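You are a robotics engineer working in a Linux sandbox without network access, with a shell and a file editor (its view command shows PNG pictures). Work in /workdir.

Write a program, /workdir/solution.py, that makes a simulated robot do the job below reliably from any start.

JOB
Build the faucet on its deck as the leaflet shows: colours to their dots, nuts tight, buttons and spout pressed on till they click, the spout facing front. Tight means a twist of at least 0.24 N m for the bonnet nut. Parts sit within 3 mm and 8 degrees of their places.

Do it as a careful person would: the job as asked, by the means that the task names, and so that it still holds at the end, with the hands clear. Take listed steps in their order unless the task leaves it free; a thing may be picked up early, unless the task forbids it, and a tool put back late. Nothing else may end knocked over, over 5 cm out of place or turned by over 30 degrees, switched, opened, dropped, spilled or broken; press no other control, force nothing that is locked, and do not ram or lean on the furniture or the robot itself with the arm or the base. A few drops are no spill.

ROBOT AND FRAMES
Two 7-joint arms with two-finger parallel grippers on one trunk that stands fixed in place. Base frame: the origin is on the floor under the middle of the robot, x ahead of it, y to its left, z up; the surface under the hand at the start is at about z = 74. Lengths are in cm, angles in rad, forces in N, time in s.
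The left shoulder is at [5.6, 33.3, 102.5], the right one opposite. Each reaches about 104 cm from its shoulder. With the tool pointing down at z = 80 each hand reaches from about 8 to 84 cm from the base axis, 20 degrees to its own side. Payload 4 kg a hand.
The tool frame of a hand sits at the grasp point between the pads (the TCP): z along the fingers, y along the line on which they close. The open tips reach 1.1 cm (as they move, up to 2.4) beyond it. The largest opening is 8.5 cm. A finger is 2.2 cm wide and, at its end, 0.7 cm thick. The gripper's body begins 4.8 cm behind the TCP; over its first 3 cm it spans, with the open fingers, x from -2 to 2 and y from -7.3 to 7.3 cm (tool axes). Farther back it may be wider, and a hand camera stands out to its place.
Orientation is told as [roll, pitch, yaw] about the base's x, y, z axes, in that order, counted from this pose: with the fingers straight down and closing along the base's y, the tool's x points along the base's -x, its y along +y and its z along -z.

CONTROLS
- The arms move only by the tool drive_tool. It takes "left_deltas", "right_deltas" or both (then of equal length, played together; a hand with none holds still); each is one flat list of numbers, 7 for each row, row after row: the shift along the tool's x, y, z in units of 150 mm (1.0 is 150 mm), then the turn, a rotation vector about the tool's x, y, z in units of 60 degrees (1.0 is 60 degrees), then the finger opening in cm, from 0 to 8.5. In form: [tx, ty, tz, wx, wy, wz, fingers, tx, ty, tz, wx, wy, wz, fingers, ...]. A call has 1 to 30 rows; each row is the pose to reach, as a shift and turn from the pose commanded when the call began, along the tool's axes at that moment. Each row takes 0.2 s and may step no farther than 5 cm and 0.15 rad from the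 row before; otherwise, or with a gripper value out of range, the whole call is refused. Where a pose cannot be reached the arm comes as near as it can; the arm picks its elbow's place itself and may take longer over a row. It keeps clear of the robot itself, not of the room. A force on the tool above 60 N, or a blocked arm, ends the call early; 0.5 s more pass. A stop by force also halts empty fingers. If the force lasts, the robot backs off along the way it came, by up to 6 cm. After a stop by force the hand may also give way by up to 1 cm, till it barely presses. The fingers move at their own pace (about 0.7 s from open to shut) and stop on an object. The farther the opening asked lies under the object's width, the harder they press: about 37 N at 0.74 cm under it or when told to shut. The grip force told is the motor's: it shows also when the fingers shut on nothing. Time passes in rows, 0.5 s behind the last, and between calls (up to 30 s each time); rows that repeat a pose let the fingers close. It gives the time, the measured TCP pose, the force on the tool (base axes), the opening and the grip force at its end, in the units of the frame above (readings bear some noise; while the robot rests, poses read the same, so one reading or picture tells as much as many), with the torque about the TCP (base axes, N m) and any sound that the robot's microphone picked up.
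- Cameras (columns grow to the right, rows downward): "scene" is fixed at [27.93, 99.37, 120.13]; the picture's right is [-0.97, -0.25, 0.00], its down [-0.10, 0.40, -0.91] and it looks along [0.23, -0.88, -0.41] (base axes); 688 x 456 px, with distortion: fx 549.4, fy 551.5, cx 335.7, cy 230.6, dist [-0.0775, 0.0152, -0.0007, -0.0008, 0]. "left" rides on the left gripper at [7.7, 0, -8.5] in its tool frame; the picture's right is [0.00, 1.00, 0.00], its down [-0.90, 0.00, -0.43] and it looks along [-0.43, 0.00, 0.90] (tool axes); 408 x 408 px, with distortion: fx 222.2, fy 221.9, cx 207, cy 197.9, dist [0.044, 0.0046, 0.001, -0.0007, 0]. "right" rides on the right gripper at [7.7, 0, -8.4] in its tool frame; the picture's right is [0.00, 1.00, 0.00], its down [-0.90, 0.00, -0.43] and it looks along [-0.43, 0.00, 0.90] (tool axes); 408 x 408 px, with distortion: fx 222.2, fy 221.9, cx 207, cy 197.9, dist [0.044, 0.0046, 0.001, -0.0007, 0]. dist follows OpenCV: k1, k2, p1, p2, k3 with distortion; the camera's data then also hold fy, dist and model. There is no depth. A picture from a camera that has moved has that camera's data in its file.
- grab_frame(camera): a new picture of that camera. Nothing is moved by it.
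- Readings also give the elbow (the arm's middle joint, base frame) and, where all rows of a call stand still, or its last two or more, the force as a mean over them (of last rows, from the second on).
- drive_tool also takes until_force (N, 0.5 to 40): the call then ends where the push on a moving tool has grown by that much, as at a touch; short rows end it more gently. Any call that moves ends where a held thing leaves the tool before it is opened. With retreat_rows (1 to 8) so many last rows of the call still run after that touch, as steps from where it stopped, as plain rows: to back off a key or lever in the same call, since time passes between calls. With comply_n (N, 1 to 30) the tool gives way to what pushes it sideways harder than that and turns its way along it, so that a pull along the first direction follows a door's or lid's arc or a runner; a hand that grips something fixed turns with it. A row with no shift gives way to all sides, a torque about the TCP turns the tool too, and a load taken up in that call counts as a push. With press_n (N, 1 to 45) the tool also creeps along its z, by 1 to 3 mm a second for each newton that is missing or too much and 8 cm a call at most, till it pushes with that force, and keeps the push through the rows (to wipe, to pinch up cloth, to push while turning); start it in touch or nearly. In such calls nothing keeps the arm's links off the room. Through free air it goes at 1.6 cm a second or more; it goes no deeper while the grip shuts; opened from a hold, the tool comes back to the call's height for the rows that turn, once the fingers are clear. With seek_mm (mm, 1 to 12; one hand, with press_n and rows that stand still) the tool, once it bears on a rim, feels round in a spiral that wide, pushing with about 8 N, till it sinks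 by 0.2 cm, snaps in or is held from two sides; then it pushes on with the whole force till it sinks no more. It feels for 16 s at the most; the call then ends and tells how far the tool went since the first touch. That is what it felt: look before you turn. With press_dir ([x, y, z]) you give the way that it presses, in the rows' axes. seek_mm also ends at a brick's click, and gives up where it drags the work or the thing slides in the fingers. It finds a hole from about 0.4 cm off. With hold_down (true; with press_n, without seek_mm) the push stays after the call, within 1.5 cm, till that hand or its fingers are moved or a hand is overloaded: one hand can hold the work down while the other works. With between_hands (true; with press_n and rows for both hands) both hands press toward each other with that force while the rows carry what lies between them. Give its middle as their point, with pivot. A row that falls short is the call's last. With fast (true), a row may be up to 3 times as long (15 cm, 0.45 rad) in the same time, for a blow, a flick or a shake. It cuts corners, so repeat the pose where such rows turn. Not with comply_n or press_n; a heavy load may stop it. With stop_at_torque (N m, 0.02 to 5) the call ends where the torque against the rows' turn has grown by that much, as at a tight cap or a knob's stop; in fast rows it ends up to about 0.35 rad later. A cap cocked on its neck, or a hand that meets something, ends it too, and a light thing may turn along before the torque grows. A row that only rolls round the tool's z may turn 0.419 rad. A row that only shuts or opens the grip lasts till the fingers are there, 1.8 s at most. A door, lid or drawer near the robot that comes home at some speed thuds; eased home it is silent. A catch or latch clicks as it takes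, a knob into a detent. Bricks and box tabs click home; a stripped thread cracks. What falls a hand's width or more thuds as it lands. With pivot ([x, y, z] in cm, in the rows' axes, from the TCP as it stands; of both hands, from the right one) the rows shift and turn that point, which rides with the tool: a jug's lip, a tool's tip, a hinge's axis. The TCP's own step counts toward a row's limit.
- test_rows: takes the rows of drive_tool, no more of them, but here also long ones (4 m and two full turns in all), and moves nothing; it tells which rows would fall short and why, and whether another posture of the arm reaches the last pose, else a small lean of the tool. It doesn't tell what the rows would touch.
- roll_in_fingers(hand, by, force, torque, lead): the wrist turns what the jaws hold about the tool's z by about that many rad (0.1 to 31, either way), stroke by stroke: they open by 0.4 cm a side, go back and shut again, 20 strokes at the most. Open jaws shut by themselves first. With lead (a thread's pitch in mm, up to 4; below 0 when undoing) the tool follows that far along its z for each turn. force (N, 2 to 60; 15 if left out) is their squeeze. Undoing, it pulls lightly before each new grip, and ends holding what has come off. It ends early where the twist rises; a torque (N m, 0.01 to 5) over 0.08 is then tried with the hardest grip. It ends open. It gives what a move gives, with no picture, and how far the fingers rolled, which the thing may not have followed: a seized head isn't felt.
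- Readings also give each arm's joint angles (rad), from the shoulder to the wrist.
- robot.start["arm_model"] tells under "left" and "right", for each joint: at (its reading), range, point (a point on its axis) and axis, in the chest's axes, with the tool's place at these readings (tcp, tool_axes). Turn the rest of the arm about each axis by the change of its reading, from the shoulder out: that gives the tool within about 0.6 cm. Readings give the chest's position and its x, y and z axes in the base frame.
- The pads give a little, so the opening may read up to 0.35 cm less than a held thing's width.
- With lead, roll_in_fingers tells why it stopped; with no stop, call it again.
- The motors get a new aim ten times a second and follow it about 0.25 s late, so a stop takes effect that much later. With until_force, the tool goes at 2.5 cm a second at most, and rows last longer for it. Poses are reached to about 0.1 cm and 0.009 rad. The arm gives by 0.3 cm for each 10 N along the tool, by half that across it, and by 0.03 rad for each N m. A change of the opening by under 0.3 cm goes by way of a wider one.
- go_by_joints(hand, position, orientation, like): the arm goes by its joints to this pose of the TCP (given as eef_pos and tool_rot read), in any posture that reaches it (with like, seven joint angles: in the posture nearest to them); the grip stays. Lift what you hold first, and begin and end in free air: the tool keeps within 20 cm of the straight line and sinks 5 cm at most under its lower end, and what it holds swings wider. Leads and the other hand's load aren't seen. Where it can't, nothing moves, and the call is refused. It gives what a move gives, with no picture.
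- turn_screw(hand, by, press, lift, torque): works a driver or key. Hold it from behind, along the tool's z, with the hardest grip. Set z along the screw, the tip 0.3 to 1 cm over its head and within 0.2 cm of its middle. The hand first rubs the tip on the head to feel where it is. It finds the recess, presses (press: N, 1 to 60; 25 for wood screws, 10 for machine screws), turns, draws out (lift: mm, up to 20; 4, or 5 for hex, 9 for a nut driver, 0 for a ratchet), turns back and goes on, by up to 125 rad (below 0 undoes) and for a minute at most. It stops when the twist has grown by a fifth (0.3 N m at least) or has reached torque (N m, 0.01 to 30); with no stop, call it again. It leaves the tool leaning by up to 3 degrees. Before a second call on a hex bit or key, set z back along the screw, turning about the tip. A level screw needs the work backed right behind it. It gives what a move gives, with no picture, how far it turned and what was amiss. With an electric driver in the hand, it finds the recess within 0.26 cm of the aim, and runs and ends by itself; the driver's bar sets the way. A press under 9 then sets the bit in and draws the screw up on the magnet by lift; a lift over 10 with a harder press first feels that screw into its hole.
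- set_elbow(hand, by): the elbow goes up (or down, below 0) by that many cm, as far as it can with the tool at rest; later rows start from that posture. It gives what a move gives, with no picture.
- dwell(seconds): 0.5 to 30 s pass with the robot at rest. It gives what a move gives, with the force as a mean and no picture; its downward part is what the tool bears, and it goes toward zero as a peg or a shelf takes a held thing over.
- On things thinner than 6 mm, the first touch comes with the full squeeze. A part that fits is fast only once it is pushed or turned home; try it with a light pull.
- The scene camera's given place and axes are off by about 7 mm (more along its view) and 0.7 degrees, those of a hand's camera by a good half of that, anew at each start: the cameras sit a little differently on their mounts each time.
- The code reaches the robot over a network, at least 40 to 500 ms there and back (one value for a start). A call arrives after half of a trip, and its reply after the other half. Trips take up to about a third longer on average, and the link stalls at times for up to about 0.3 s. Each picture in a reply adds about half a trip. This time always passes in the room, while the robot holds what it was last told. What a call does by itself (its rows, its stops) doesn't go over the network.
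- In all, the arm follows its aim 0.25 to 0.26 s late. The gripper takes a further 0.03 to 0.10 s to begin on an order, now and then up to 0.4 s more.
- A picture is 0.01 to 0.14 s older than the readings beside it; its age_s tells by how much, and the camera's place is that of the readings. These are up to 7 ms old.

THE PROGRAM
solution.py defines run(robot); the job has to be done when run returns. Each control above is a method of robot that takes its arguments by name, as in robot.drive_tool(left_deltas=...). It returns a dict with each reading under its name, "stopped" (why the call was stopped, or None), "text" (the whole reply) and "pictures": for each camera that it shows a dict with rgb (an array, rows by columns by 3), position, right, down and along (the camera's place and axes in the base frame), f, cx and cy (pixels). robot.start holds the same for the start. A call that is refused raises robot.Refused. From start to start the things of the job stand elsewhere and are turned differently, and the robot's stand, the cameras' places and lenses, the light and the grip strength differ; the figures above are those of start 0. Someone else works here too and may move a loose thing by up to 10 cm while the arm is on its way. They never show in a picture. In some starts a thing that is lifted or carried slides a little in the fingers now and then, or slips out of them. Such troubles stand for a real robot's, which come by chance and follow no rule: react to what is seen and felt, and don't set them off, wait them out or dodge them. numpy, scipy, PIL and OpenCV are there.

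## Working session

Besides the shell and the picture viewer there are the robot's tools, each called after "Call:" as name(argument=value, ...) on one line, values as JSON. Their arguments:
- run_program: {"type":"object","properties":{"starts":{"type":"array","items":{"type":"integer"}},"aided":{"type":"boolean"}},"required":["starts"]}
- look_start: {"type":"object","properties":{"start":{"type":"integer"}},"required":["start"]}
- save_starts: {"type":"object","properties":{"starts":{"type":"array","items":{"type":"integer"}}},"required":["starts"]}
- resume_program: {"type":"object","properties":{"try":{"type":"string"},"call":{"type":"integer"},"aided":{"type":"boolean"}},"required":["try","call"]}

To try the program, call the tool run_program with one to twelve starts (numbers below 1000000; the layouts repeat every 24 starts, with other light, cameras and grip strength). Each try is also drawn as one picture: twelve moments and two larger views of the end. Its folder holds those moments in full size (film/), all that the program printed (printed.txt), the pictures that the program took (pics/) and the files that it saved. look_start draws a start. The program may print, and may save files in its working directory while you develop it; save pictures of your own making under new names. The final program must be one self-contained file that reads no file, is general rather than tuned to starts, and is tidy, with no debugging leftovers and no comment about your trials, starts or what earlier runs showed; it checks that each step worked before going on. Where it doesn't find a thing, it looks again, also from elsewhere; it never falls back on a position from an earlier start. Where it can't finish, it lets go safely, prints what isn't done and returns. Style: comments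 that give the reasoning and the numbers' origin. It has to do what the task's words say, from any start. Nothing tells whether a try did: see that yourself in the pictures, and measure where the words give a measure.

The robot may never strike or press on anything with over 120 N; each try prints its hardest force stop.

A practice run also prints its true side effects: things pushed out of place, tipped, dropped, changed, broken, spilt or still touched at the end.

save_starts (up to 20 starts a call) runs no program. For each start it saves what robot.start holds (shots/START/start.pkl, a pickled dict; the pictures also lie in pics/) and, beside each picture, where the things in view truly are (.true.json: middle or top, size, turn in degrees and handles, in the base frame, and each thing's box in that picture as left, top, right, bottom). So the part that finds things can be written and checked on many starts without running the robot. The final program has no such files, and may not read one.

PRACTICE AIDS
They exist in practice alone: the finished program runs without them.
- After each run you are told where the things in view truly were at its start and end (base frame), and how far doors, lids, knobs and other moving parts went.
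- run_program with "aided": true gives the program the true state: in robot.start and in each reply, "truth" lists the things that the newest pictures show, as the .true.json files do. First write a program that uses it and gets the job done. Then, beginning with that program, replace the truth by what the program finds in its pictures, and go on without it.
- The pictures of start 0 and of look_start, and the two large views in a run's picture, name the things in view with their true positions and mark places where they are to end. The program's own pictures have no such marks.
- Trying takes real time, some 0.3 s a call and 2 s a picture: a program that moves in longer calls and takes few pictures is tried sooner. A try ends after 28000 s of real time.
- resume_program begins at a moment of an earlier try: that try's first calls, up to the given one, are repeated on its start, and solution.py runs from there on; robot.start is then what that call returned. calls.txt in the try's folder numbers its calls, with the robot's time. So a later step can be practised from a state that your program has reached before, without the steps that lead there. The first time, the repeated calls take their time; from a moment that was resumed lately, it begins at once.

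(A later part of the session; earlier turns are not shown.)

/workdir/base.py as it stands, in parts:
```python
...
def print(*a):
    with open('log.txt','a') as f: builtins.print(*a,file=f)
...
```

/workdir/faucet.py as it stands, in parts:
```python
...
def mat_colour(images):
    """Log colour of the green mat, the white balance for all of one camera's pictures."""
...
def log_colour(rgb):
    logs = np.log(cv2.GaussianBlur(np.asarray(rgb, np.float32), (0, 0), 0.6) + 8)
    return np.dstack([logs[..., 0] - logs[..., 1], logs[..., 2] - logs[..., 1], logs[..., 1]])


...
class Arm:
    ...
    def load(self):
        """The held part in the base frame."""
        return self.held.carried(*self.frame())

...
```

```bash
cd /workdir && cat src/e_plan.py; cat dev.py
```

```text
# -------------------------------------------------------------------------------- planning

READING_ZERO = np.diag([-1.0, 1.0, -1.0])   # the tool's axes when tool_rot reads zero
TILTS = (0.0, 0.12, 0.24, 0.36, 0.5, 0.65, 0.8)
UPPER_ARM, FOREARM, WRIST_BACK = 42.1, 31.4, 30.95   # by the arm's model; the last is from the wrist to the TCP
FOLDED, STRETCH = 28.0, 72.5   # shoulder to wrist: 3.5 cm off the elbow's stop, and 1 cm short of a straight arm
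WRIST_STOP = 2.04              # the most that the wrist bends
ROOM_TO_GRIP, ROOM_TO_LET_GO = 2.2, 1.6   # how much wider than the part the jaws open


@dataclass(eq=False)
class Pose:
    """The TCP, the bearing of the hand's camera side, and how far the fingers lean to that side."""
    pos: np.ndarray
    bearing: float
    tilt: float = 0.0

    @property
    def axes(self):
        ahead, cos, sin = heading(self.bearing), np.cos(self.tilt), np.sin(self.tilt)
        return np.array([cos * ahead + sin * UP, heading(self.bearing - PI / 2), sin * ahead - cos * UP]).T

    def shifted(self, by):
        return replace(self, pos=self.pos + by)

    def at_height(self, z):
        return replace(self, pos=np.r_[self.pos[:2], z])

    def like(self, other):
        return (apart(self.pos, other.pos) < 8 and abs(self.bearing - other.bearing) < 0.2
                and abs(self.tilt - other.tilt) < 0.15)

    def toward(self, other, step):
        """Poses on the straight way to another, at most step and 0.13 rad apart; the last is the other."""
        turning = np.hypot(other.bearing - self.bearing, other.tilt - self.tilt)
        count = max(1, int(np.ceil(max(np.linalg.norm(other.pos - self.pos) / step, turning / 0.13))))
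        return [Pose(*(a + k / count * (b - a) for a, b in
                       ((self.pos, other.pos), (self.bearing, other.bearing), (self.tilt, other.tilt))))
                for k in range(1, count + 1)]


@lru_cache(64)
def gripper_points(*openings):
    """Points on the hand's outside in the tool frame, about 1 cm apart."""
    def grid(xs, ys, zs):
        return [(x, side * y, z) for x in xs for y in ys for z in zs for side in (1, -1)]

    points = (grid((-2, 0, 2), np.arange(0, 7.4, 1.04), [-4.8])       # palm and links
              + grid((6.3, 7.4, 8.5, 9.6), (0, 0.85, 1.7), [-7.6])    # camera
              + grid((-5, -4), (0, 1.2, 2.4), [-8.5])                 # box across from it
              + grid((5, 6.5, 8), (0, 1.6, 3.2, 4.7), (-14, -16)))    # housing behind it
    for opening in openings:
        half, tip = opening / 2, tip_reach(opening)
        points += grid((-1.1, 0, 1.1), (half, half + 0.7), [tip])
        points += grid((-1.1, 0, 1.1), (half, half + 1.45), tip - np.array([0.6, 1.6, 2.6]))
        for back in (3.5, 4.3, 5.1, 5.9):
            points += grid((-2, 0, 2), (half, min(7.3, half + 1.5 + 1.3 * (back - 3.2))), [tip - back])
    return np.vstack([points] + [circle(z * UP, 4.7) for z in (-8, -12, -16, -21, -26, -31)])


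class Room:
    """The height of all that stands on the bench, from columns (outline, top)."""
    CELL, LOW = 0.25, BENCH[0] - 30

    def __init__(self, columns, floor=TABLE):
        tops = np.full(((BENCH[1] + 30 - self.LOW) / self.CELL).astype(int), floor, np.float32)
        for outline, top in sorted(columns, key=lambda column: column[1]):
            corners = np.round((outline[:, 1::-1] - self.LOW[::-1]) / self.CELL).astype(np.int32)
            cv2.fillConvexPoly(tops, cv2.convexHull(corners), float(max(top, floor)))
        self.widened = {0: tops}

    def tops(self, points, margin):
        """The highest top within margin of each point."""
        if margin not in self.widened:
            disc = cv2.getStructuringElement(cv2.MORPH_ELLIPSE, (2 * int(round(margin / self.CELL)) + 1,) * 2)
            self.widened[margin] = cv2.dilate(self.widened[0], disc)
        tops = self.widened[margin]
        cells = np.clip(np.round((points[:, :2] - self.LOW) / self.CELL).astype(int), 0, np.array(tops.shape) - 1)
        return tops[cells[:, 0], cells[:, 1]]

    def level(self, points, radius):
        """Whether there is only table, or only deck, within radius of each point."""
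        around = np.vstack([circle(0 * UP, r) for r in (0, radius / 2, radius)])
        tops = self.tops((points[:, None] + around).reshape(-1, 3), 0).reshape(-1, len(around))
        return np.isclose(tops, TABLE).all(1) | np.isclose(tops, DECK_TOP).all(1)

    def lowest(self, pose, body, margin):
        """The height of the TCP at which a body (points in the tool frame) comes down on something."""
        offsets = body @ pose.axes.T
        return float((self.tops(pose.pos + offsets, margin) - offsets[:, 2]).max())

    def route(self, poses, body, least):
        """Poses 2.4 cm apart, raised so that they keep 2 cm from everything, and no higher than that.

        The way climbs and sinks at 45 degrees and does not dip between two obstacles.
        """
        need = np.array([max(self.lowest(pose, body, 2.0) + 1.8, least) for pose in poses])
        need[0], need[-1] = max(need[0], poses[0].pos[2]), max(need[-1], poses[-1].pos[2])
        rows = np.arange(len(poses))
        z = (need - 2.4 * np.abs(rows[:, None] - rows)).max(1)
        z = np.minimum(np.maximum.accumulate(z), np.maximum.accumulate(z[::-1])[::-1])
        return [pose.at_height(height) for pose, height in zip(poses, z)]


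def hold_on(thing, tilt):
    """What the jaws close on at an upright part, and the height of their ends over its foot."""
    if thing.kind is HANDLE and tilt > 0.4:
        return 2.2, 1.0             # leaning fingers do not fit between its arms; their corners take the hub
    if thing.kind is GASKET and abs(thing.pos[2] - RACK_TOP) > 0.4:
        return GASKET.width, 0.07   # off its pedestal, the fingers cannot end below it
    return thing.kind.width, thing.kind.tip


def grip_pose(thing, bearing, tilt):
    """Where the tool stands to grip an upright part.

    A leaning finger's lower corner comes to the height that hold_on gives, and the part's
    axis runs through the middle of the finger's section up to 0.8 cm above that corner.
    """
    pose, (width, tip) = Pose(np.zeros(3), bearing, tilt), hold_on(thing, tilt)
    slope, rise = max(np.tan(tilt), 1e-6), min(0.8, thing.kind.height - tip - 0.1)
    middle = (min(rise / slope, 2.2 / np.cos(tilt) - rise * slope) - rise * slope) / 2
    corner = thing.pos + tip * UP - middle * heading(bearing)
    return pose.shifted(corner + pose.axes @ [1.1, 0, -tip_reach(width)])


def in_range(bearings, outward):
    """Those bearings that the wrist can turn to, counted round outward."""
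    return [outward + d for d in wrap(np.array(bearings) - outward) if abs(d) < 2.3]


def grip_bearings(thing, outward):
    """Bearings at which the jaws can take an upright part."""
    if thing.kind is HANDLE:
        return in_range(thing.yaw + PI / 4 + np.arange(4) * PI / 2, outward)   # the fingers go between its arms
    if thing.kind is SPOUT:
        return in_range([thing.yaw + PI], outward)                             # the bend passes out under the palm
    return in_range(outward + np.arange(24) * PI / 12, outward)


def pose_cost(arm, pose, room, body):
    """What a working pose costs: lean, twist, stretch, crowding and past trouble.  Infinite where it cannot be had."""
    above = pose.shifted(8 * UP)   # from where it is approached
    stretch, bend = arm.stretch(above), max(arm.wrist_bend(pose), arm.wrist_bend(above))
    if stretch > STRETCH or bend > WRIST_STOP or arm.unfolded(pose) is not pose:
        return np.inf
    # More than 30 cm across the middle is the other arm's place.
    if arm.side * pose.pos[1] < -30 or room.lowest(pose, body, 0.25) > pose.pos[2] + 0.02:
        return np.inf
    tight = [room.lowest(pose, body, margin) > pose.pos[2] + 0.02 for margin in (0.75, 1.25, 2.0)]
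    return (abs(pose.tilt) * (1.5 + 0.1 * max(45 - stretch, 0)) + 0.15 * abs(pose.bearing - arm.outward(pose.pos))
            + 0.005 * stretch + 0.1 * max(stretch - 68, 0) + 3 * max(bend - 1.8, 0)
            + np.dot(tight, (1.2, 0.5, 0.2)) + 0.6 * sum(map(pose.like, arm.balked)))


def best_grip(arm, thing, tilt, room, slack):
    """The cheapest way for one arm to hold a part where it stands: (cost, pose)."""
    body = gripper_points(thing.kind.width, thing.kind.width + slack)
    poses = [grip_pose(thing, bearing, tilt) for bearing in grip_bearings(thing, arm.outward(thing.pos))]
    return min(((pose_cost(arm, pose, room, body), pose) for pose in poses),
               key=lambda option: option[0], default=(np.inf, None))


@dataclass
class Carry:
    """A planned move of a part by one arm, the width at which the jaws should shut on it, and how far they open."""
    cost: float
    arm: object
    take: Pose
    put: Pose
    width: float
    opening: float


def plan_carry(arms, thing, from_room, goal, to_room):
    """The cheapest move of an upright part to its place; the lean stays the same, so the part stays upright."""
    plans = []
    for arm, tilt in itertools.product(arms, (t for t in TILTS if t <= thing.kind.lean)):
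        take_cost, take = best_grip(arm, thing, tilt, from_room, ROOM_TO_GRIP)
        if take_cost < np.inf:
            put_cost, put = best_grip(arm, goal, tilt, to_room, ROOM_TO_LET_GO)
            if put_cost < np.inf:
                plans.append(Carry(take_cost + put_cost, arm, take, put, hold_on(thing, tilt)[0],
                                   thing.kind.width + ROOM_TO_GRIP))
    return min(plans, key=lambda plan: plan.cost, default=None)


def as_held(thing, pos, axes):
    """A part in the frame of the tool that has gripped it: the jaws square its axis and draw it to their middle."""
    held = thing.within(pos, axes)
    axis = held.axes[:, 2]
    held = held.turned(np.cross(axis, unit(axis * [1, 0, 1])), held.pos + (held.kind.tip + 0.5) * axis)
    held.pos[1] = 0
    return held


def upright_tilt(held):
    """The lean of the tool in which a held part is upright."""
    return np.arctan2(held.axes[0, 2], -held.axes[2, 2])


def holding_pose(held, pos, bearing):
    """The pose in which a held part is upright with its foot at pos."""
    pose = Pose(np.zeros(3), bearing, upright_tilt(held))
    return pose.shifted(pos - pose.axes @ held.pos)


# A fallen part is stood up by taking it with the tool leaning one way and setting it down leaning the
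# other.  At these limits the camera, or the box across from it, is about level with the finger ends.
LEANS = np.linspace(-0.75, 1.15, 20)
# Where to hold the long parts then, as (height, width): near their middle, so that they do not swing round.
HOLDS = {CARTRIDGE: [(2.3, 2.56)], SPRAYER: [(6.2, 2.7), (8.7, 3.45)], SPOUT: [(8.4, 1.8), (6.4, 1.8), (3.0, 2.7)]}


def putting_tilt(held):
    """The lean in which to set a held part down, how far it then is from upright, and whether it will stand."""
    upright = upright_tilt(held)
    tilt = np.clip(upright, LEANS[0], LEANS[-1])
    stands = abs(upright - tilt) < 0.45 * held.kind.topples
    if not stands:   # it is laid on its side, for the next move to stand up
        tilt = np.clip(upright - np.sign(upright - tilt) * 1.45, LEANS[0], LEANS[-1])
    return tilt, abs(upright - tilt), stands


def best_put(arm, held, width, room, spots):
    """The cheapest pose in which to set a held part down on one of the spots, or None."""
    tilt, _, stands = putting_tilt(held)
    body = gripper_points(width, max(width, held.kind.width) + ROOM_TO_LET_GO)
    options = [(np.inf, None)]
    for twist in np.linspace(-2.2, 2.2, 11):
        for rank, spot in enumerate(spots):
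            outward = arm.outward(spot)
            pose = Pose(np.zeros(3), outward + twist, tilt)
            part = held.carried(pose.pos, pose.axes)
            pose = pose.shifted(spot - np.r_[(part.pos if stands else part.middle)[:2], part.surface()[:, 2].min()])
            # Should the hand touch the bench first, a fall of 0.7 cm does no harm.
            cost = pose_cost(arm, pose.shifted(0.7 * UP), room, body) + 0.003 * rank
            if not stands:   # the next grip leans back from its top, so that has to point away and be near
                cost += 0.1 * max(apart(spot, arm.shoulder) - 54, 0) - part.axes[:, 2] @ heading(outward)
            elif held.kind is SPOUT:   # the next grip has to come from behind its bend
                cost += 3 * max(abs(wrap(part.yaw + PI - outward)) - 1.6, 0)
            options.append((cost, pose))
    return min(options, key=lambda option: option[0])[1]


def cross_grips(arm, thing, room, slack):
    """The ways in which the jaws can take a part across its axis, however it lies: (cost, pose, width)."""
    kind, axis = thing.kind, thing.axes[:, 2]
    outward = arm.outward(thing.middle)
    bearings = (grip_bearings(thing, outward) if kind is HANDLE else
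                in_range(np.arctan2(axis[1], axis[0]) + np.arange(24) * PI / 12, outward))
    for height, width in HOLDS.get(kind, [(kind.tip + 0.5, kind.width)]):
        body = gripper_points(width, width + slack)
        # The pads should cover the hold well; where something is in the way, an edge of them has to do.
        for bearing, tilt, depth in itertools.product(bearings, LEANS, (1.2, 0.6, 0.2)):
            askew = abs(axis @ heading(bearing + PI / 2))
            for aside in (0, 0.35, -0.35, 0.7, -0.7) if askew < 0.45 else []:
                pose = Pose(thing.pos + height * axis, bearing, tilt)
                pose = pose.shifted(pose.axes @ [aside, 0, depth - tip_reach(width)])
                cost = pose_cost(arm, pose.shifted(-0.05 * UP), room, body)
                if cost < np.inf and thing.within(pose.pos, pose.axes).surface()[:, 2].min() > -4.3:   # off the palm
                    yield cost + 4 * askew + abs(aside) + 1.2 - depth, pose, width
                    break


def usual_grips(arm, thing, room, slack):
    """The best grip from above in each lean, for a part that stands: (cost, pose, width)."""
    for tilt in TILTS if thing.upright else []:
        cost, pose = best_grip(arm, thing, tilt, room, slack)
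        if pose is not None and cost < np.inf:
            yield cost, pose, hold_on(thing, tilt)[0]


def putting_cost(held, body):
    """What it costs to set down a part that is held so: lean, a drop, and the risk that it falls or a second move."""
    tilt, left, stands = putting_tilt(held)
    up = Pose(np.zeros(3), 0, tilt).axes[2]
    drop = max((held.surface() @ up).min() - (body @ up).min(), 0)   # where the hand touches the bench first
    if left > 1.65 or drop > 0.6:
        return np.inf
    return 1.5 * abs(tilt) + 2 * drop + (2 * left / held.kind.topples if stands else 8)


def plan_regrip(arms, thing, room, spots_for):
    """A move that stands a part on a free spot, or else lays it there so that the next move can."""
    flips = [thing.turned(PI * thing.axes[:, 0], thing.middle)] if thing.kind in REVERSIBLE and thing.lean > 1 else []
    for grips, slack in itertools.product((usual_grips, cross_grips), (ROOM_TO_GRIP, 1.0)):
        takes = []
        for arm, part in itertools.product(arms, [thing] + flips):
            for cost, take, width in grips(arm, part, room, slack):
                held = as_held(part, take.pos, take.axes)
                opening = (width if grips is cross_grips else part.kind.width) + slack
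                cost += putting_cost(held, gripper_points(width))
                takes.append((Carry(cost, arm, take, None, width, opening), held))
        for carry, held in sorted(takes, key=lambda option: option[0].cost)[:12]:
            put = carry.cost < np.inf and best_put(carry.arm, held, carry.width, room, spots_for(held))
            if put:
                return replace(carry, put=put)
    return None


def plan_nudge(arms, thing, room, full_room, tried):
    """How shut fingers can move a part 5 cm toward open ground: (arm, first pose, last pose, way), or None.

    They push it from behind where they find room; else they bear on it and draw it along, best toward its
    highest piece, where they catch.  room lacks the part, full_room has it; tried lists earlier (place, way).
    """
    body, rings, options = gripper_points(0), thing.surface(), []
    cloud = np.vstack([rings] + [rings[12:] + share * (rings[:-12] - rings[12:]) for share in (1 / 3, 2 / 3)])
    uphill = (rings[np.argmax(rings[:, 2])] - thing.middle) / thing.kind.reach
    top, low = (np.r_[thing.middle[:2], z] for z in (rings[:, 2].max(), max(thing.middle[2] - 0.3, TABLE + 0.5)))
    for arm, tilt, way in itertools.product(arms, (0.0, 0.36), circle(0 * UP, 1.0)):
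        blocked = np.mean([room.tops(cloud + far * way, 0) > cloud[:, 2] + 0.3 for far in (1, 2, 3, 4)])
        crowded = np.mean([room.tops(cloud + far * way, 2.5) > cloud[:, 2] + 0.3 for far in (5, 9)])
        in_vain = sum(apart(place, thing.middle) < 1.5 and way @ other > 0.5 for place, other in tried)
        for bearing in in_range(np.arctan2(way[1], way[0]) + np.arange(4) * PI / 2, arm.outward(top)):
            tips = Pose(np.zeros(3), bearing, tilt)
            tips = tips.shifted(-tip_reach(0) * tips.axes[:, 2])
            behind = (tips.shifted(low - back * way) for back in np.arange(1.5, thing.kind.reach + 3, 0.5))
            behind = next((pose for pose in behind if full_room.lowest(pose, body, 0.25) < pose.pos[2]), None)
            starts = [(tips.shifted(top - 0.5 * way), 3 - 2.5 * way @ uphill)] + ([(behind, 0)] if behind else [])
            for first, slippery in starts:
                cost = sum(pose_cost(arm, first.shifted(far * way), room, body) for far in (0, 2, 4, 5.5)) / 4
                cost += slippery + 40 * blocked + 8 * crowded + 3 * in_vain
                options.append((cost, arm, first, first.shifted(5.5 * way), way))
    cost, *nudge = min(options, key=lambda option: option[0])
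    return nudge if cost < np.inf else None
"""development wrapper: logs every call and keeps pictures"""
import sys,os,pickle,builtins,time,traceback,re
import numpy as np
np.set_printoptions(suppress=True,precision=2,linewidth=250)
class State: t=0; n=0; truth=None; pics=0; robot=None
def log(*a):
    with open('log.txt','a') as f: builtins.print('%6.1f #%d'%(State.t,State.n),*a,file=f)
class Wrap:
    def __init__(s,r): s.r=r; s.start=r.start; s.Refused=r.Refused
    def __getattr__(s,name):
        def f(**kw):
            r=getattr(s.r,name)(**kw); State.n+=1; State.t=r.get('time_s',State.t)
            if r.get('truth'): State.truth=r['truth']
            h=kw.get('hand') or ('left' if 'left_deltas' in kw else 'right')
            if name!='grab_frame' and h+'_eef_pos' in r:
                o={k:v for k,v in kw.items() if 'deltas' not in k and k not in('hand','position','orientation','like','press_dir')}
                ex={k:v for k,v in r.items() if not re.match('(left|right)(_| joints)|chest|text|truth|pictures|time_s|stopped',k)}
                log('  .',name[:5],h[0],len(kw.get(h+'_deltas',[]))//7,o or '',r[h+'_eef_pos'],r[h+'_tool_rot'],'F',r[h+'_force'],'T',r[h+'_torque'],'w',r[h+'_width'],r[h+'_gripper_force'],'j',np.round(r[h+'_joint angles'],1),(r['stopped'] or '').split(';')[0],ex or '')
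            elif r.get('heard'): log('  . heard',r['heard'])
            return r
        return f
def install(F):
    def dev_look(arm,reply):
        pickle.dump(dict(pic=reply['pictures'][arm.hand],hand=arm.hand,frame=arm.frame(),keys=list(reply),width=arm.read('width'),truth=reply.get('truth'),error=arm.camera.error,mat=arm.camera.mat,mount=(arm.camera.mount_pos,arm.camera.mount_axes),held=arm.held and (arm.held.kind.name,arm.held.colour,arm.held.pos,arm.held.axes)),open('p%04d.pkl'%State.n,'wb'))
    def tr(th):
        if not State.truth: return None
        c=th.pos+th.axes[:,2]*th.kind.height/2
        T=[t for t in State.truth if th.kind.name in t['name'] and np.linalg.norm(np.array(t['centre'])-c)<4]
        return [(np.array(t['centre'])-c,t['tilt'],t['yaw']) for t in T]
    def dev_held(arm,tag):
        v=arm.look(); th=arm.load(); x,y,z=v.tool_axes.T
        d=F.unit(np.cross(y,th.pos-v.eye))
        p,a,q=F.fit([v],th.kind.shape,th.pos,th.axes,[F.slide(d,1.0)])
        log('held',tag,th.name,'across %.2f q %.2f'%((p-th.pos)@d,q),'true',[(e@v.tool_axes,t,yw) for e,t,yw in tr(th) or []])
    def dev_after(arm,th):
        v=arm.look()
        p,a,q=F.fit([v],th.kind.shape,th.pos,th.axes,[F.slide(F.UP,1.5)])
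        p2,a2,q2=F.fit([v],th.kind.shape,th.pos,th.axes,F.on_table(0.4))
        log('after',th.name,'dz %.2f q %.2f'%(p[2]-th.pos[2],q),(p2-th.pos)[:2],'q %.2f'%q2,'true',tr(th))
    def dev_chart(b,views):
        log('leaflet',b.leaflet,'fixtures',[(o.min(0)[:2],o.max(0)[:2],z) for o,z in b.fixtures])
        import cv2
        r=b.room(); im=cv2.applyColorMap(np.clip((r.widened[0]-74)*16,0,255).astype(np.uint8),cv2.COLORMAP_TURBO)
        cv2.polylines(im,[np.round((b.mat[:,1::-1]-r.LOW[::-1])/r.CELL).astype(np.int32)],True,(255,255,255))
        cv2.imwrite('room.png',im[-100:100:-1,-100:100:-1])
    def dev_final(b):
        log('deck',b.deck)
    F.dev_final=dev_final
    def dev_found(th):
        T=[t for t in State.truth or [] if th.kind.name in t['name'] and (th.colour or '') in t['name']]
        T=sorted(T,key=lambda t:F.apart(t['centre'],th.middle))[:1]
        log('!found',th.name,th.middle,'lean %d'%np.degrees(th.lean),'true',[(np.array(t['centre'])-th.middle,t['tilt']) for t in T])
    F.dev_found=dev_found; F.dev_offers=lambda *a:None
    F.note=log; F.print=lambda *a:log('PRINT',*a); F.dev_look=dev_look; F.dev_held=dev_held; F.dev_after=dev_after; F.dev_chart=dev_chart
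def run(robot,fn=None):
    import faucet as F
    install(F); keep_states(F); t=time.process_time()
    try: (fn or F.run)(Wrap(robot))
    except Exception: log('CRASH',traceback.format_exc()); print('CRASH')
    log('END cpu',time.process_time()-t)
def kinds(F): return {k.name:k for k in [k for k,c,n in F.KIT]+[F.SPOUT]}
def dump(F,obj,name):
    class P(pickle.Pickler):
        def persistent_id(s,o):
            if isinstance(o,F.Kind): return o.name
            if isinstance(o,Wrap): return 'robot'
            if isinstance(o,dict) and 'time_s' in o: return 'reply'
    with open(name,'wb') as f: P(f).dump(obj)
def restore(F,name,robot=None):
    class U(pickle.Unpickler):
        def persistent_load(s,k): return robot if k=='robot' else (robot and robot.start) if k=='reply' else kinds(F)[k]
    return U(open(name,'rb')).load()
def keep_states(F):
    search=F.Job.search; place=F.Job.place
    def s(job,part): dump(F,(job,part),'state%04d.pkl'%State.n); return search(job,part)
    def p(job,step): dump(F,(job,None),'state%04d.pkl'%State.n); return place(job,step)
    F.Job.search=s; F.Job.place=p
```

Call:
save_starts(starts=[117])

```text
shots/117: start.pkl, pics/000_scene.true.json, pics/000_right.true.json, pics/000_left.true.json
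```

```bash
cd /workdir && python3 -c "
import pickle,numpy as np,cv2
s=pickle.load(open('shots/117/start.pkl','rb'))
for k in s:
    if 'eef' in k or 'rot' in k or 'chest' in k: print(k,s[k])
im=np.hstack([np.asarray(s['pictures'][h]['rgb'],np.uint8) for h in ('left','right')])
cv2.imwrite('v/a.png',im[...,::-1])
import faucet as F
for h in ('left','right'):
    l=F.log_colour(s['pictures'][h]['rgb'])[:200:3,::3].reshape(-1,3)
    print(h,np.percentile(l,[5,25,50,75,95],axis=0))
"; ls shots
```

```text
left_eef_pos [55.14, 43.61, 99.05]
left_tool_rot [0.0, -0.002, 0.0]
right_eef_pos [53.6, -8.85, 99.27]
right_tool_rot [0.0, 0.0, 0.0]
chest position [-0.01, -0.0, 102.44]
chest axes [[1.0, 0.0, 0.0], [0.0, 1.0, 0.0], [0.0, 0.0, 1.0]]
left [[-0.10818484 -0.25897977  4.46176498]
 [-0.09168947 -0.24333084  4.63318431]
 [-0.07856822 -0.23580122  4.80861115]
 [ 0.10503614 -0.17445052  4.8630265 ]
 [ 0.11996441 -0.15551651  4.91061778]]
right [[ 0.10072286 -0.352844    4.26648896]
 [ 0.11623728 -0.34012926  4.59056294]
 [ 0.12712789 -0.33312893  4.65698743]
 [ 0.14331901 -0.32510936  4.74032414]
 [ 0.31731319 -0.24457452  4.85345199]]
0
1
10
11
117
12
13
14
15
16
17
18
19
2
20
21
22
23
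3
4
5
6
7
8
9
```

View /workdir/v/a.png

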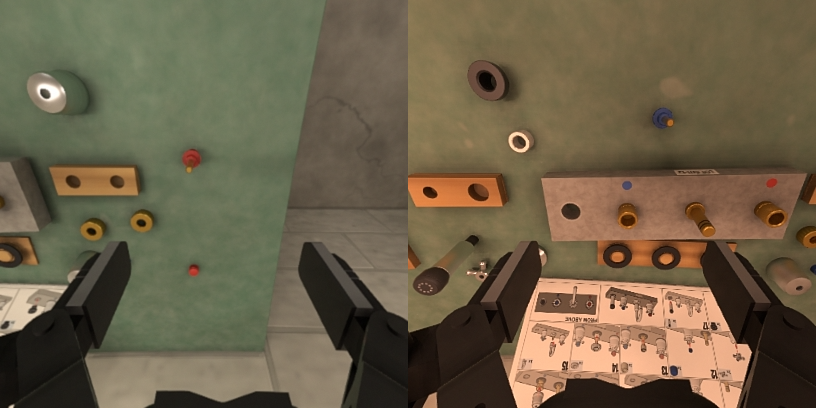

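Call:
save_starts(starts=[200,201,202,203,204,205,206,207,208,209,210,211,212,213,214,215,216,217,218,219])

```text
shots/200: start.pkl, pics/000_scene.true.json, pics/000_right.true.json, pics/000_left.true.json
shots/201: start.pkl, pics/000_scene.true.json, pics/000_right.true.json, pics/000_left.true.json
shots/202: start.pkl, pics/000_scene.true.json, pics/000_right.true.json, pics/000_left.true.json
shots/203: start.pkl, pics/000_scene.true.json, pics/000_right.true.json, pics/000_left.true.json
shots/204: start.pkl, pics/000_scene.true.json, pics/000_right.true.json, pics/000_left.true.json
shots/205: start.pkl, pics/000_scene.true.json, pics/000_right.true.json, pics/000_left.true.json
shots/206: start.pkl, pics/000_scene.true.json, pics/000_right.true.json, pics/000_left.true.json
shots/207: start.pkl, pics/000_scene.true.json, pics/000_right.true.json, pics/000_left.true.json
shots/208: start.pkl, pics/000_scene.true.json, pics/000_right.true.json, pics/000_left.true.json
shots/209: start.pkl, pics/000_scene.true.json, pics/000_right.true.json, pics/000_left.true.json
shots/210: start.pkl, pics/000_scene.true.json, pics/000_right.true.json, pics/000_left.true.json
shots/211: start.pkl, pics/000_scene.true.json, pics/000_right.true.json, pics/000_left.true.json
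shots/212: start.pkl, pics/000_scene.true.json, pics/000_right.true.json, pics/000_left.true.json
shots/213: start.pkl, pics/000_scene.true.json, pics/000_right.true.json, pics/000_left.true.json
shots/214: start.pkl, pics/000_scene.true.json, pics/000_right.true.json, pics/000_left.true.json
shots/215: start.pkl, pics/000_scene.true.json, pics/000_right.true.json, pics/000_left.true.json
shots/216: start.pkl, pics/000_scene.true.json, pics/000_right.true.json, pics/000_left.true.json
shots/217: start.pkl, pics/000_scene.true.json, pics/000_right.true.json, pics/000_left.true.json
shots/218: start.pkl, pics/000_scene.true.json, pics/000_right.true.json, pics/000_left.true.json
shots/219: start.pkl, pics/000_scene.true.json, pics/000_right.true.json, pics/000_left.true.json
```

Call:
save_starts(starts=[220,221,222,223,224,225,226,227,228,229,230,231,232,233,234,235,236,237,238,239])

```text
shots/220: start.pkl, pics/000_scene.true.json, pics/000_right.true.json, pics/000_left.true.json
shots/221: start.pkl, pics/000_scene.true.json, pics/000_right.true.json, pics/000_left.true.json
shots/222: start.pkl, pics/000_scene.true.json, pics/000_right.true.json, pics/000_left.true.json
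shots/223: start.pkl, pics/000_scene.true.json, pics/000_right.true.json, pics/000_left.true.json
shots/224: start.pkl, pics/000_scene.true.json, pics/000_right.true.json, pics/000_left.true.json
shots/225: start.pkl, pics/000_scene.true.json, pics/000_right.true.json, pics/000_left.true.json
shots/226: start.pkl, pics/000_scene.true.json, pics/000_right.true.json, pics/000_left.true.json
shots/227: start.pkl, pics/000_scene.true.json, pics/000_right.true.json, pics/000_left.true.json
shots/228: start.pkl, pics/000_scene.true.json, pics/000_right.true.json, pics/000_left.true.json
shots/229: start.pkl, pics/000_scene.true.json, pics/000_right.true.json, pics/000_left.true.json
shots/230: start.pkl, pics/000_scene.true.json, pics/000_right.true.json, pics/000_left.true.json
shots/231: start.pkl, pics/000_scene.true.json, pics/000_right.true.json, pics/000_left.true.json
shots/232: start.pkl, pics/000_scene.true.json, pics/000_right.true.json, pics/000_left.true.json
shots/233: start.pkl, pics/000_scene.true.json, pics/000_right.true.json, pics/000_left.true.json
shots/234: start.pkl, pics/000_scene.true.json, pics/000_right.true.json, pics/000_left.true.json
shots/235: start.pkl, pics/000_scene.true.json, pics/000_right.true.json, pics/000_left.true.json
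shots/236: start.pkl, pics/000_scene.true.json, pics/000_right.true.json, pics/000_left.true.json
shots/237: start.pkl, pics/000_scene.true.json, pics/000_right.true.json, pics/000_left.true.json
shots/238: start.pkl, pics/000_scene.true.json, pics/000_right.true.json, pics/000_left.true.json
shots/239: start.pkl, pics/000_scene.true.json, pics/000_right.true.json, pics/000_left.true.json
```

Call:
save_starts(starts=[240,241,242,243,244,245,246,247,248,249,250,251,252,253,254,255,256,257,258,259])

```text
shots/240: start.pkl, pics/000_scene.true.json, pics/000_right.true.json, pics/000_left.true.json
shots/241: start.pkl, pics/000_scene.true.json, pics/000_right.true.json, pics/000_left.true.json
shots/242: start.pkl, pics/000_scene.true.json, pics/000_right.true.json, pics/000_left.true.json
shots/243: start.pkl, pics/000_scene.true.json, pics/000_right.true.json, pics/000_left.true.json
shots/244: start.pkl, pics/000_scene.true.json, pics/000_right.true.json, pics/000_left.true.json
shots/245: start.pkl, pics/000_scene.true.json, pics/000_right.true.json, pics/000_left.true.json
shots/246: start.pkl, pics/000_scene.true.json, pics/000_right.true.json, pics/000_left.true.json
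shots/247: start.pkl, pics/000_scene.true.json, pics/000_right.true.json, pics/000_left.true.json
shots/248: start.pkl, pics/000_scene.true.json, pics/000_right.true.json, pics/000_left.true.json
shots/249: start.pkl, pics/000_scene.true.json, pics/000_right.true.json, pics/000_left.true.json
shots/250: start.pkl, pics/000_scene.true.json, pics/000_right.true.json, pics/000_left.true.json
shots/251: start.pkl, pics/000_scene.true.json, pics/000_right.true.json, pics/000_left.true.json
shots/252: start.pkl, pics/000_scene.true.json, pics/000_right.true.json, pics/000_left.true.json
shots/253: start.pkl, pics/000_scene.true.json, pics/000_right.true.json, pics/000_left.true.json
shots/254: start.pkl, pics/000_scene.true.json, pics/000_right.true.json, pics/000_left.true.json
shots/255: start.pkl, pics/000_scene.true.json, pics/000_right.true.json, pics/000_left.true.json
shots/256: start.pkl, pics/000_scene.true.json, pics/000_right.true.json, pics/000_left.true.json
shots/257: start.pkl, pics/000_scene.true.json, pics/000_right.true.json, pics/000_left.true.json
shots/258: start.pkl, pics/000_scene.true.json, pics/000_right.true.json, pics/000_left.true.json
shots/259: start.pkl, pics/000_scene.true.json, pics/000_right.true.json, pics/000_left.true.json
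```

Call:
save_starts(starts=[260,261,262,263,264,265,266,267,268,269,270,271,272,273,274,275,276,277,278,279])

```text
shots/260: start.pkl, pics/000_scene.true.json, pics/000_right.true.json, pics/000_left.true.json
shots/261: start.pkl, pics/000_scene.true.json, pics/000_right.true.json, pics/000_left.true.json
shots/262: start.pkl, pics/000_scene.true.json, pics/000_right.true.json, pics/000_left.true.json
shots/263: start.pkl, pics/000_scene.true.json, pics/000_right.true.json, pics/000_left.true.json
shots/264: start.pkl, pics/000_scene.true.json, pics/000_right.true.json, pics/000_left.true.json
shots/265: start.pkl, pics/000_scene.true.json, pics/000_right.true.json, pics/000_left.true.json
shots/266: start.pkl, pics/000_scene.true.json, pics/000_right.true.json, pics/000_left.true.json
shots/267: start.pkl, pics/000_scene.true.json, pics/000_right.true.json, pics/000_left.true.json
shots/268: start.pkl, pics/000_scene.true.json, pics/000_right.true.json, pics/000_left.true.json
shots/269: start.pkl, pics/000_scene.true.json, pics/000_right.true.json, pics/000_left.true.json
shots/270: start.pkl, pics/000_scene.true.json, pics/000_right.true.json, pics/000_left.true.json
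shots/271: start.pkl, pics/000_scene.true.json, pics/000_right.true.json, pics/000_left.true.json
shots/272: start.pkl, pics/000_scene.true.json, pics/000_right.true.json, pics/000_left.true.json
shots/273: start.pkl, pics/000_scene.true.json, pics/000_right.true.json, pics/000_left.true.json
shots/274: start.pkl, pics/000_scene.true.json, pics/000_right.true.json, pics/000_left.true.json
shots/275: start.pkl, pics/000_scene.true.json, pics/000_right.true.json, pics/000_left.true.json
shots/276: start.pkl, pics/000_scene.true.json, pics/000_right.true.json, pics/000_left.true.json
shots/277: start.pkl, pics/000_scene.true.json, pics/000_right.true.json, pics/000_left.true.json
shots/278: start.pkl, pics/000_scene.true.json, pics/000_right.true.json, pics/000_left.true.json
shots/279: start.pkl, pics/000_scene.true.json, pics/000_right.true.json, pics/000_left.true.json
```

```bash
cd /workdir && cat > t_cast.py <<'EOF'
import pickle,numpy as np,cv2,glob,os
import faucet as F
np.set_printoptions(suppress=True,precision=2,linewidth=200)
def mode(images):
    logs=np.vstack([F.log_colour(rgb)[:200:3,::3].reshape(-1,3) for rgb in images])
    logs=logs[logs[:,2]>3.0]
    counts,a,b=np.histogram2d(logs[:,0],logs[:,1],bins=100,range=[(-1,1),(-1,1)])
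    i,j=np.unravel_index(np.argmax(cv2.GaussianBlur(counts,(0,0),1.5)),counts.shape)
    near=np.hypot(logs[:,0]-a[i]-0.01,logs[:,1]-b[j]-0.01)<0.09
    return np.median(logs[near],0),near.mean()
R=[]
for d in sorted(glob.glob('shots/*'),key=lambda d:int(d[6:])):
    s=pickle.load(open(d+'/start.pkl','rb'))
    for h in('left','right'):
        rgb=np.asarray(s['pictures'][h]['rgb'])
        m,sh=mode([rgb])
        try: old=F.mat_colour([rgb])
        except Exception: old=np.full(3,9.)
        l=F.log_colour(rgb)[:200]; near=np.hypot(l[...,0]-m[0],l[...,1]-m[1])<0.15
        noise=np.median(np.abs((l-cv2.GaussianBlur(l,(0,0),3))[near]),0)*1.48
        R.append([int(d[6:]),h=='right',*m,sh,*noise,np.hypot(*(old-m)[:2]),*s[h+'_eef_pos']])
R=np.array(R); np.save('v/cast.npy',R)
print('cols start right a b level share na nb nl olderr x y z')
print(np.percentile(R,[0,2,10,50,90,98,100],axis=0))
for c in (2,3,4,6,7,9,12):
    o=np.argsort(R[:,c]); print('col',c); print(R[np.r_[o[:3],o[-4:]]])
EOF
OMP_NUM_THREADS=1 python3 t_cast.py
```

```text
cols start right a b level share na nb nl olderr x y z
[[  0.     0.    -0.29  -0.33   4.45   0.53   0.     0.     0.01   0.    37.16 -68.38  99.03]
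 [  2.     0.    -0.19  -0.28   4.63   0.71   0.     0.     0.01   0.    37.62 -28.45  99.28]
 [ 10.     0.    -0.16  -0.25   4.74   0.77   0.01   0.     0.01   0.    42.18 -22.32 100.43]
 [227.     0.5   -0.12  -0.22   4.91   0.86   0.01   0.     0.01   0.    46.91   4.82 104.78]
 [269.     1.    -0.08  -0.17   5.04   0.94   0.01   0.     0.01   0.    52.26  31.38 108.83]
 [277.     1.    -0.05  -0.14   5.14   0.97   0.01   0.01   0.01   0.    53.59  39.28 109.77]
 [279.     1.     0.12  -0.11   5.26   0.98   0.01   0.01   0.01  12.88  55.14  44.89 110.02]]
col 2
[[244.     0.    -0.29  -0.11   4.77   0.85   0.01   0.     0.01   0.    51.17  18.23 102.16]
 [257.     0.    -0.2   -0.16   4.92   0.83   0.01   0.     0.01   0.    47.1   27.16 106.71]
 [231.     0.    -0.2   -0.17   4.83   0.86   0.01   0.     0.01   0.    49.8   21.76 104.24]
 [262.     0.    -0.04  -0.26   4.73   0.78   0.01   0.01   0.01   0.    51.89  39.9  100.45]
 [211.     0.    -0.    -0.28   5.     0.8    0.01   0.     0.01   0.03  49.25  43.65 105.65]
 [228.     1.     0.09  -0.15   4.45   0.53   0.     0.01   0.01   0.2   37.16 -68.38 104.09]
 [117.     1.     0.12  -0.33   4.67   0.84   0.01   0.01   0.01  12.88  53.6   -8.85  99.27]]
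col 3
[[117.     1.     0.12  -0.33   4.67   0.84   0.01   0.01   0.01  12.88  53.6   -8.85  99.27]
 [211.     0.    -0.    -0.28   5.     0.8    0.01   0.     0.01   0.03  49.25  43.65 105.65]
 [203.     1.    -0.08  -0.28   4.97   0.95   0.01   0.     0.01   0.    47.41 -26.62 102.59]
 [256.     0.    -0.18  -0.13   4.87   0.8    0.01   0.     0.01   0.    52.73  13.12 102.37]
 [  6.     1.    -0.14  -0.13   4.98   0.75   0.01   0.     0.01   0.    50.71 -19.55 103.65]
 [  6.     0.    -0.19  -0.12   5.05   0.73   0.01   0.     0.01   0.    46.72  27.79 109.  ]
 [244.     0.    -0.29  -0.11   4.77   0.85   0.01   0.     0.01   0.    51.17  18.23 102.16]]
col 4
[[228.     1.     0.09  -0.15   4.45   0.53   0.     0.01   0.01   0.2   37.16 -68.38 104.09]
 [230.     0.    -0.09  -0.22   4.54   0.88   0.01   0.01   0.01   0.    44.6   11.14 107.59]
 [ 11.     1.    -0.14  -0.24   4.59   0.93   0.01   0.01   0.01   0.    45.35 -29.94 109.73]
 [251.     0.    -0.06  -0.25   5.14   0.89   0.     0.     0.01   0.    52.61  13.6  100.75]
 [227.     0.    -0.11  -0.23   5.16   0.83   0.     0.     0.01   0.    50.4   20.36 105.15]
 [252.     1.    -0.05  -0.26   5.18   0.92   0.     0.     0.01   0.    46.19 -28.66 107.22]
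 [219.     1.    -0.11  -0.2    5.26   0.91   0.     0.     0.01   0.    44.3  -12.32 106.15]]
col 6
[[251.     0.    -0.06  -0.25   5.14   0.89   0.     0.     0.01   0.    52.61  13.6  100.75]
 [219.     1.    -0.11  -0.2    5.26   0.91   0.     0.     0.01   0.    44.3  -12.32 106.15]
 [252.     1.    -0.05  -0.26   5.18   0.92   0.     0.     0.01   0.    46.19 -28.66 107.22]
 [244.     1.    -0.14  -0.19   4.66   0.85   0.01   0.01   0.01   0.    46.84 -27.58 105.06]
 [269.     1.    -0.17  -0.17   4.72   0.94   0.01   0.     0.01   0.    42.73 -16.98 108.09]
 [ 11.     1.    -0.14  -0.24   4.59   0.93   0.01   0.01   0.01   0.    45.35 -29.94 109.73]
 [230.     0.    -0.09  -0.22   4.54   0.88   0.01   0.01   0.01   0.    44.6   11.14 107.59]]
col 7
[[219.     1.    -0.11  -0.2    5.26   0.91   0.     0.     0.01   0.    44.3  -12.32 106.15]
 [227.     0.    -0.11  -0.23   5.16   0.83   0.     0.     0.01   0.    50.4   20.36 105.15]
 [240.     0.    -0.14  -0.19   5.11   0.85   0.01   0.     0.01   0.    47.51  26.38 106.94]
 [ 11.     1.    -0.14  -0.24   4.59   0.93   0.01   0.01   0.01   0.    45.35 -29.94 109.73]
 [228.     1.     0.09  -0.15   4.45   0.53   0.     0.01   0.01   0.2   37.16 -68.38 104.09]
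 [117.     1.     0.12  -0.33   4.67   0.84   0.01   0.01   0.01  12.88  53.6   -8.85  99.27]
 [230.     0.    -0.09  -0.22   4.54   0.88   0.01   0.01   0.01   0.    44.6   11.14 107.59]]
col 9
[[211.     1.    -0.12  -0.23   4.89   0.76   0.01   0.     0.01   0.    37.62  -0.28 107.73]
 [ 19.     0.    -0.1   -0.25   4.92   0.79   0.01   0.     0.01   0.    47.96  44.89 106.01]
 [ 21.     1.    -0.11  -0.27   4.77   0.98   0.01   0.     0.01   0.    45.47  -6.85 101.97]
 [244.     0.    -0.29  -0.11   4.77   0.85   0.01   0.     0.01   0.    51.17  18.23 102.16]
 [211.     0.    -0.    -0.28   5.     0.8    0.01   0.     0.01   0.03  49.25  43.65 105.65]
 [228.     1.     0.09  -0.15   4.45   0.53   0.     0.01   0.01   0.2   37.16 -68.38 104.09]
 [117.     1.     0.12  -0.33   4.67   0.84   0.01   0.01   0.01  12.88  53.6   -8.85  99.27]]
col 12
[[ 20.     1.    -0.11  -0.23   4.94   0.74   0.01   0.     0.01   0.    52.63 -13.52  99.03]
 [117.     0.    -0.09  -0.24   4.84   0.68   0.01   0.     0.01   0.    55.14  43.61  99.05]
 [ 19.     1.    -0.13  -0.23   4.95   0.98   0.01   0.     0.01   0.    45.79  -3.99  99.21]
 [273.     0.    -0.18  -0.15   4.9    0.88   0.01   0.     0.01   0.    40.32  22.07 109.78]
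 [255.     1.    -0.16  -0.19   4.86   0.87   0.01   0.     0.01   0.    41.85 -19.07 109.83]
 [249.     1.    -0.13  -0.2    4.82   0.89   0.01   0.     0.01   0.    42.66 -17.16 109.9 ]
 [  4.     1.    -0.11  -0.26   4.85   0.92   0.01   0.     0.01   0.    42.49 -17.62 110.02]]
```

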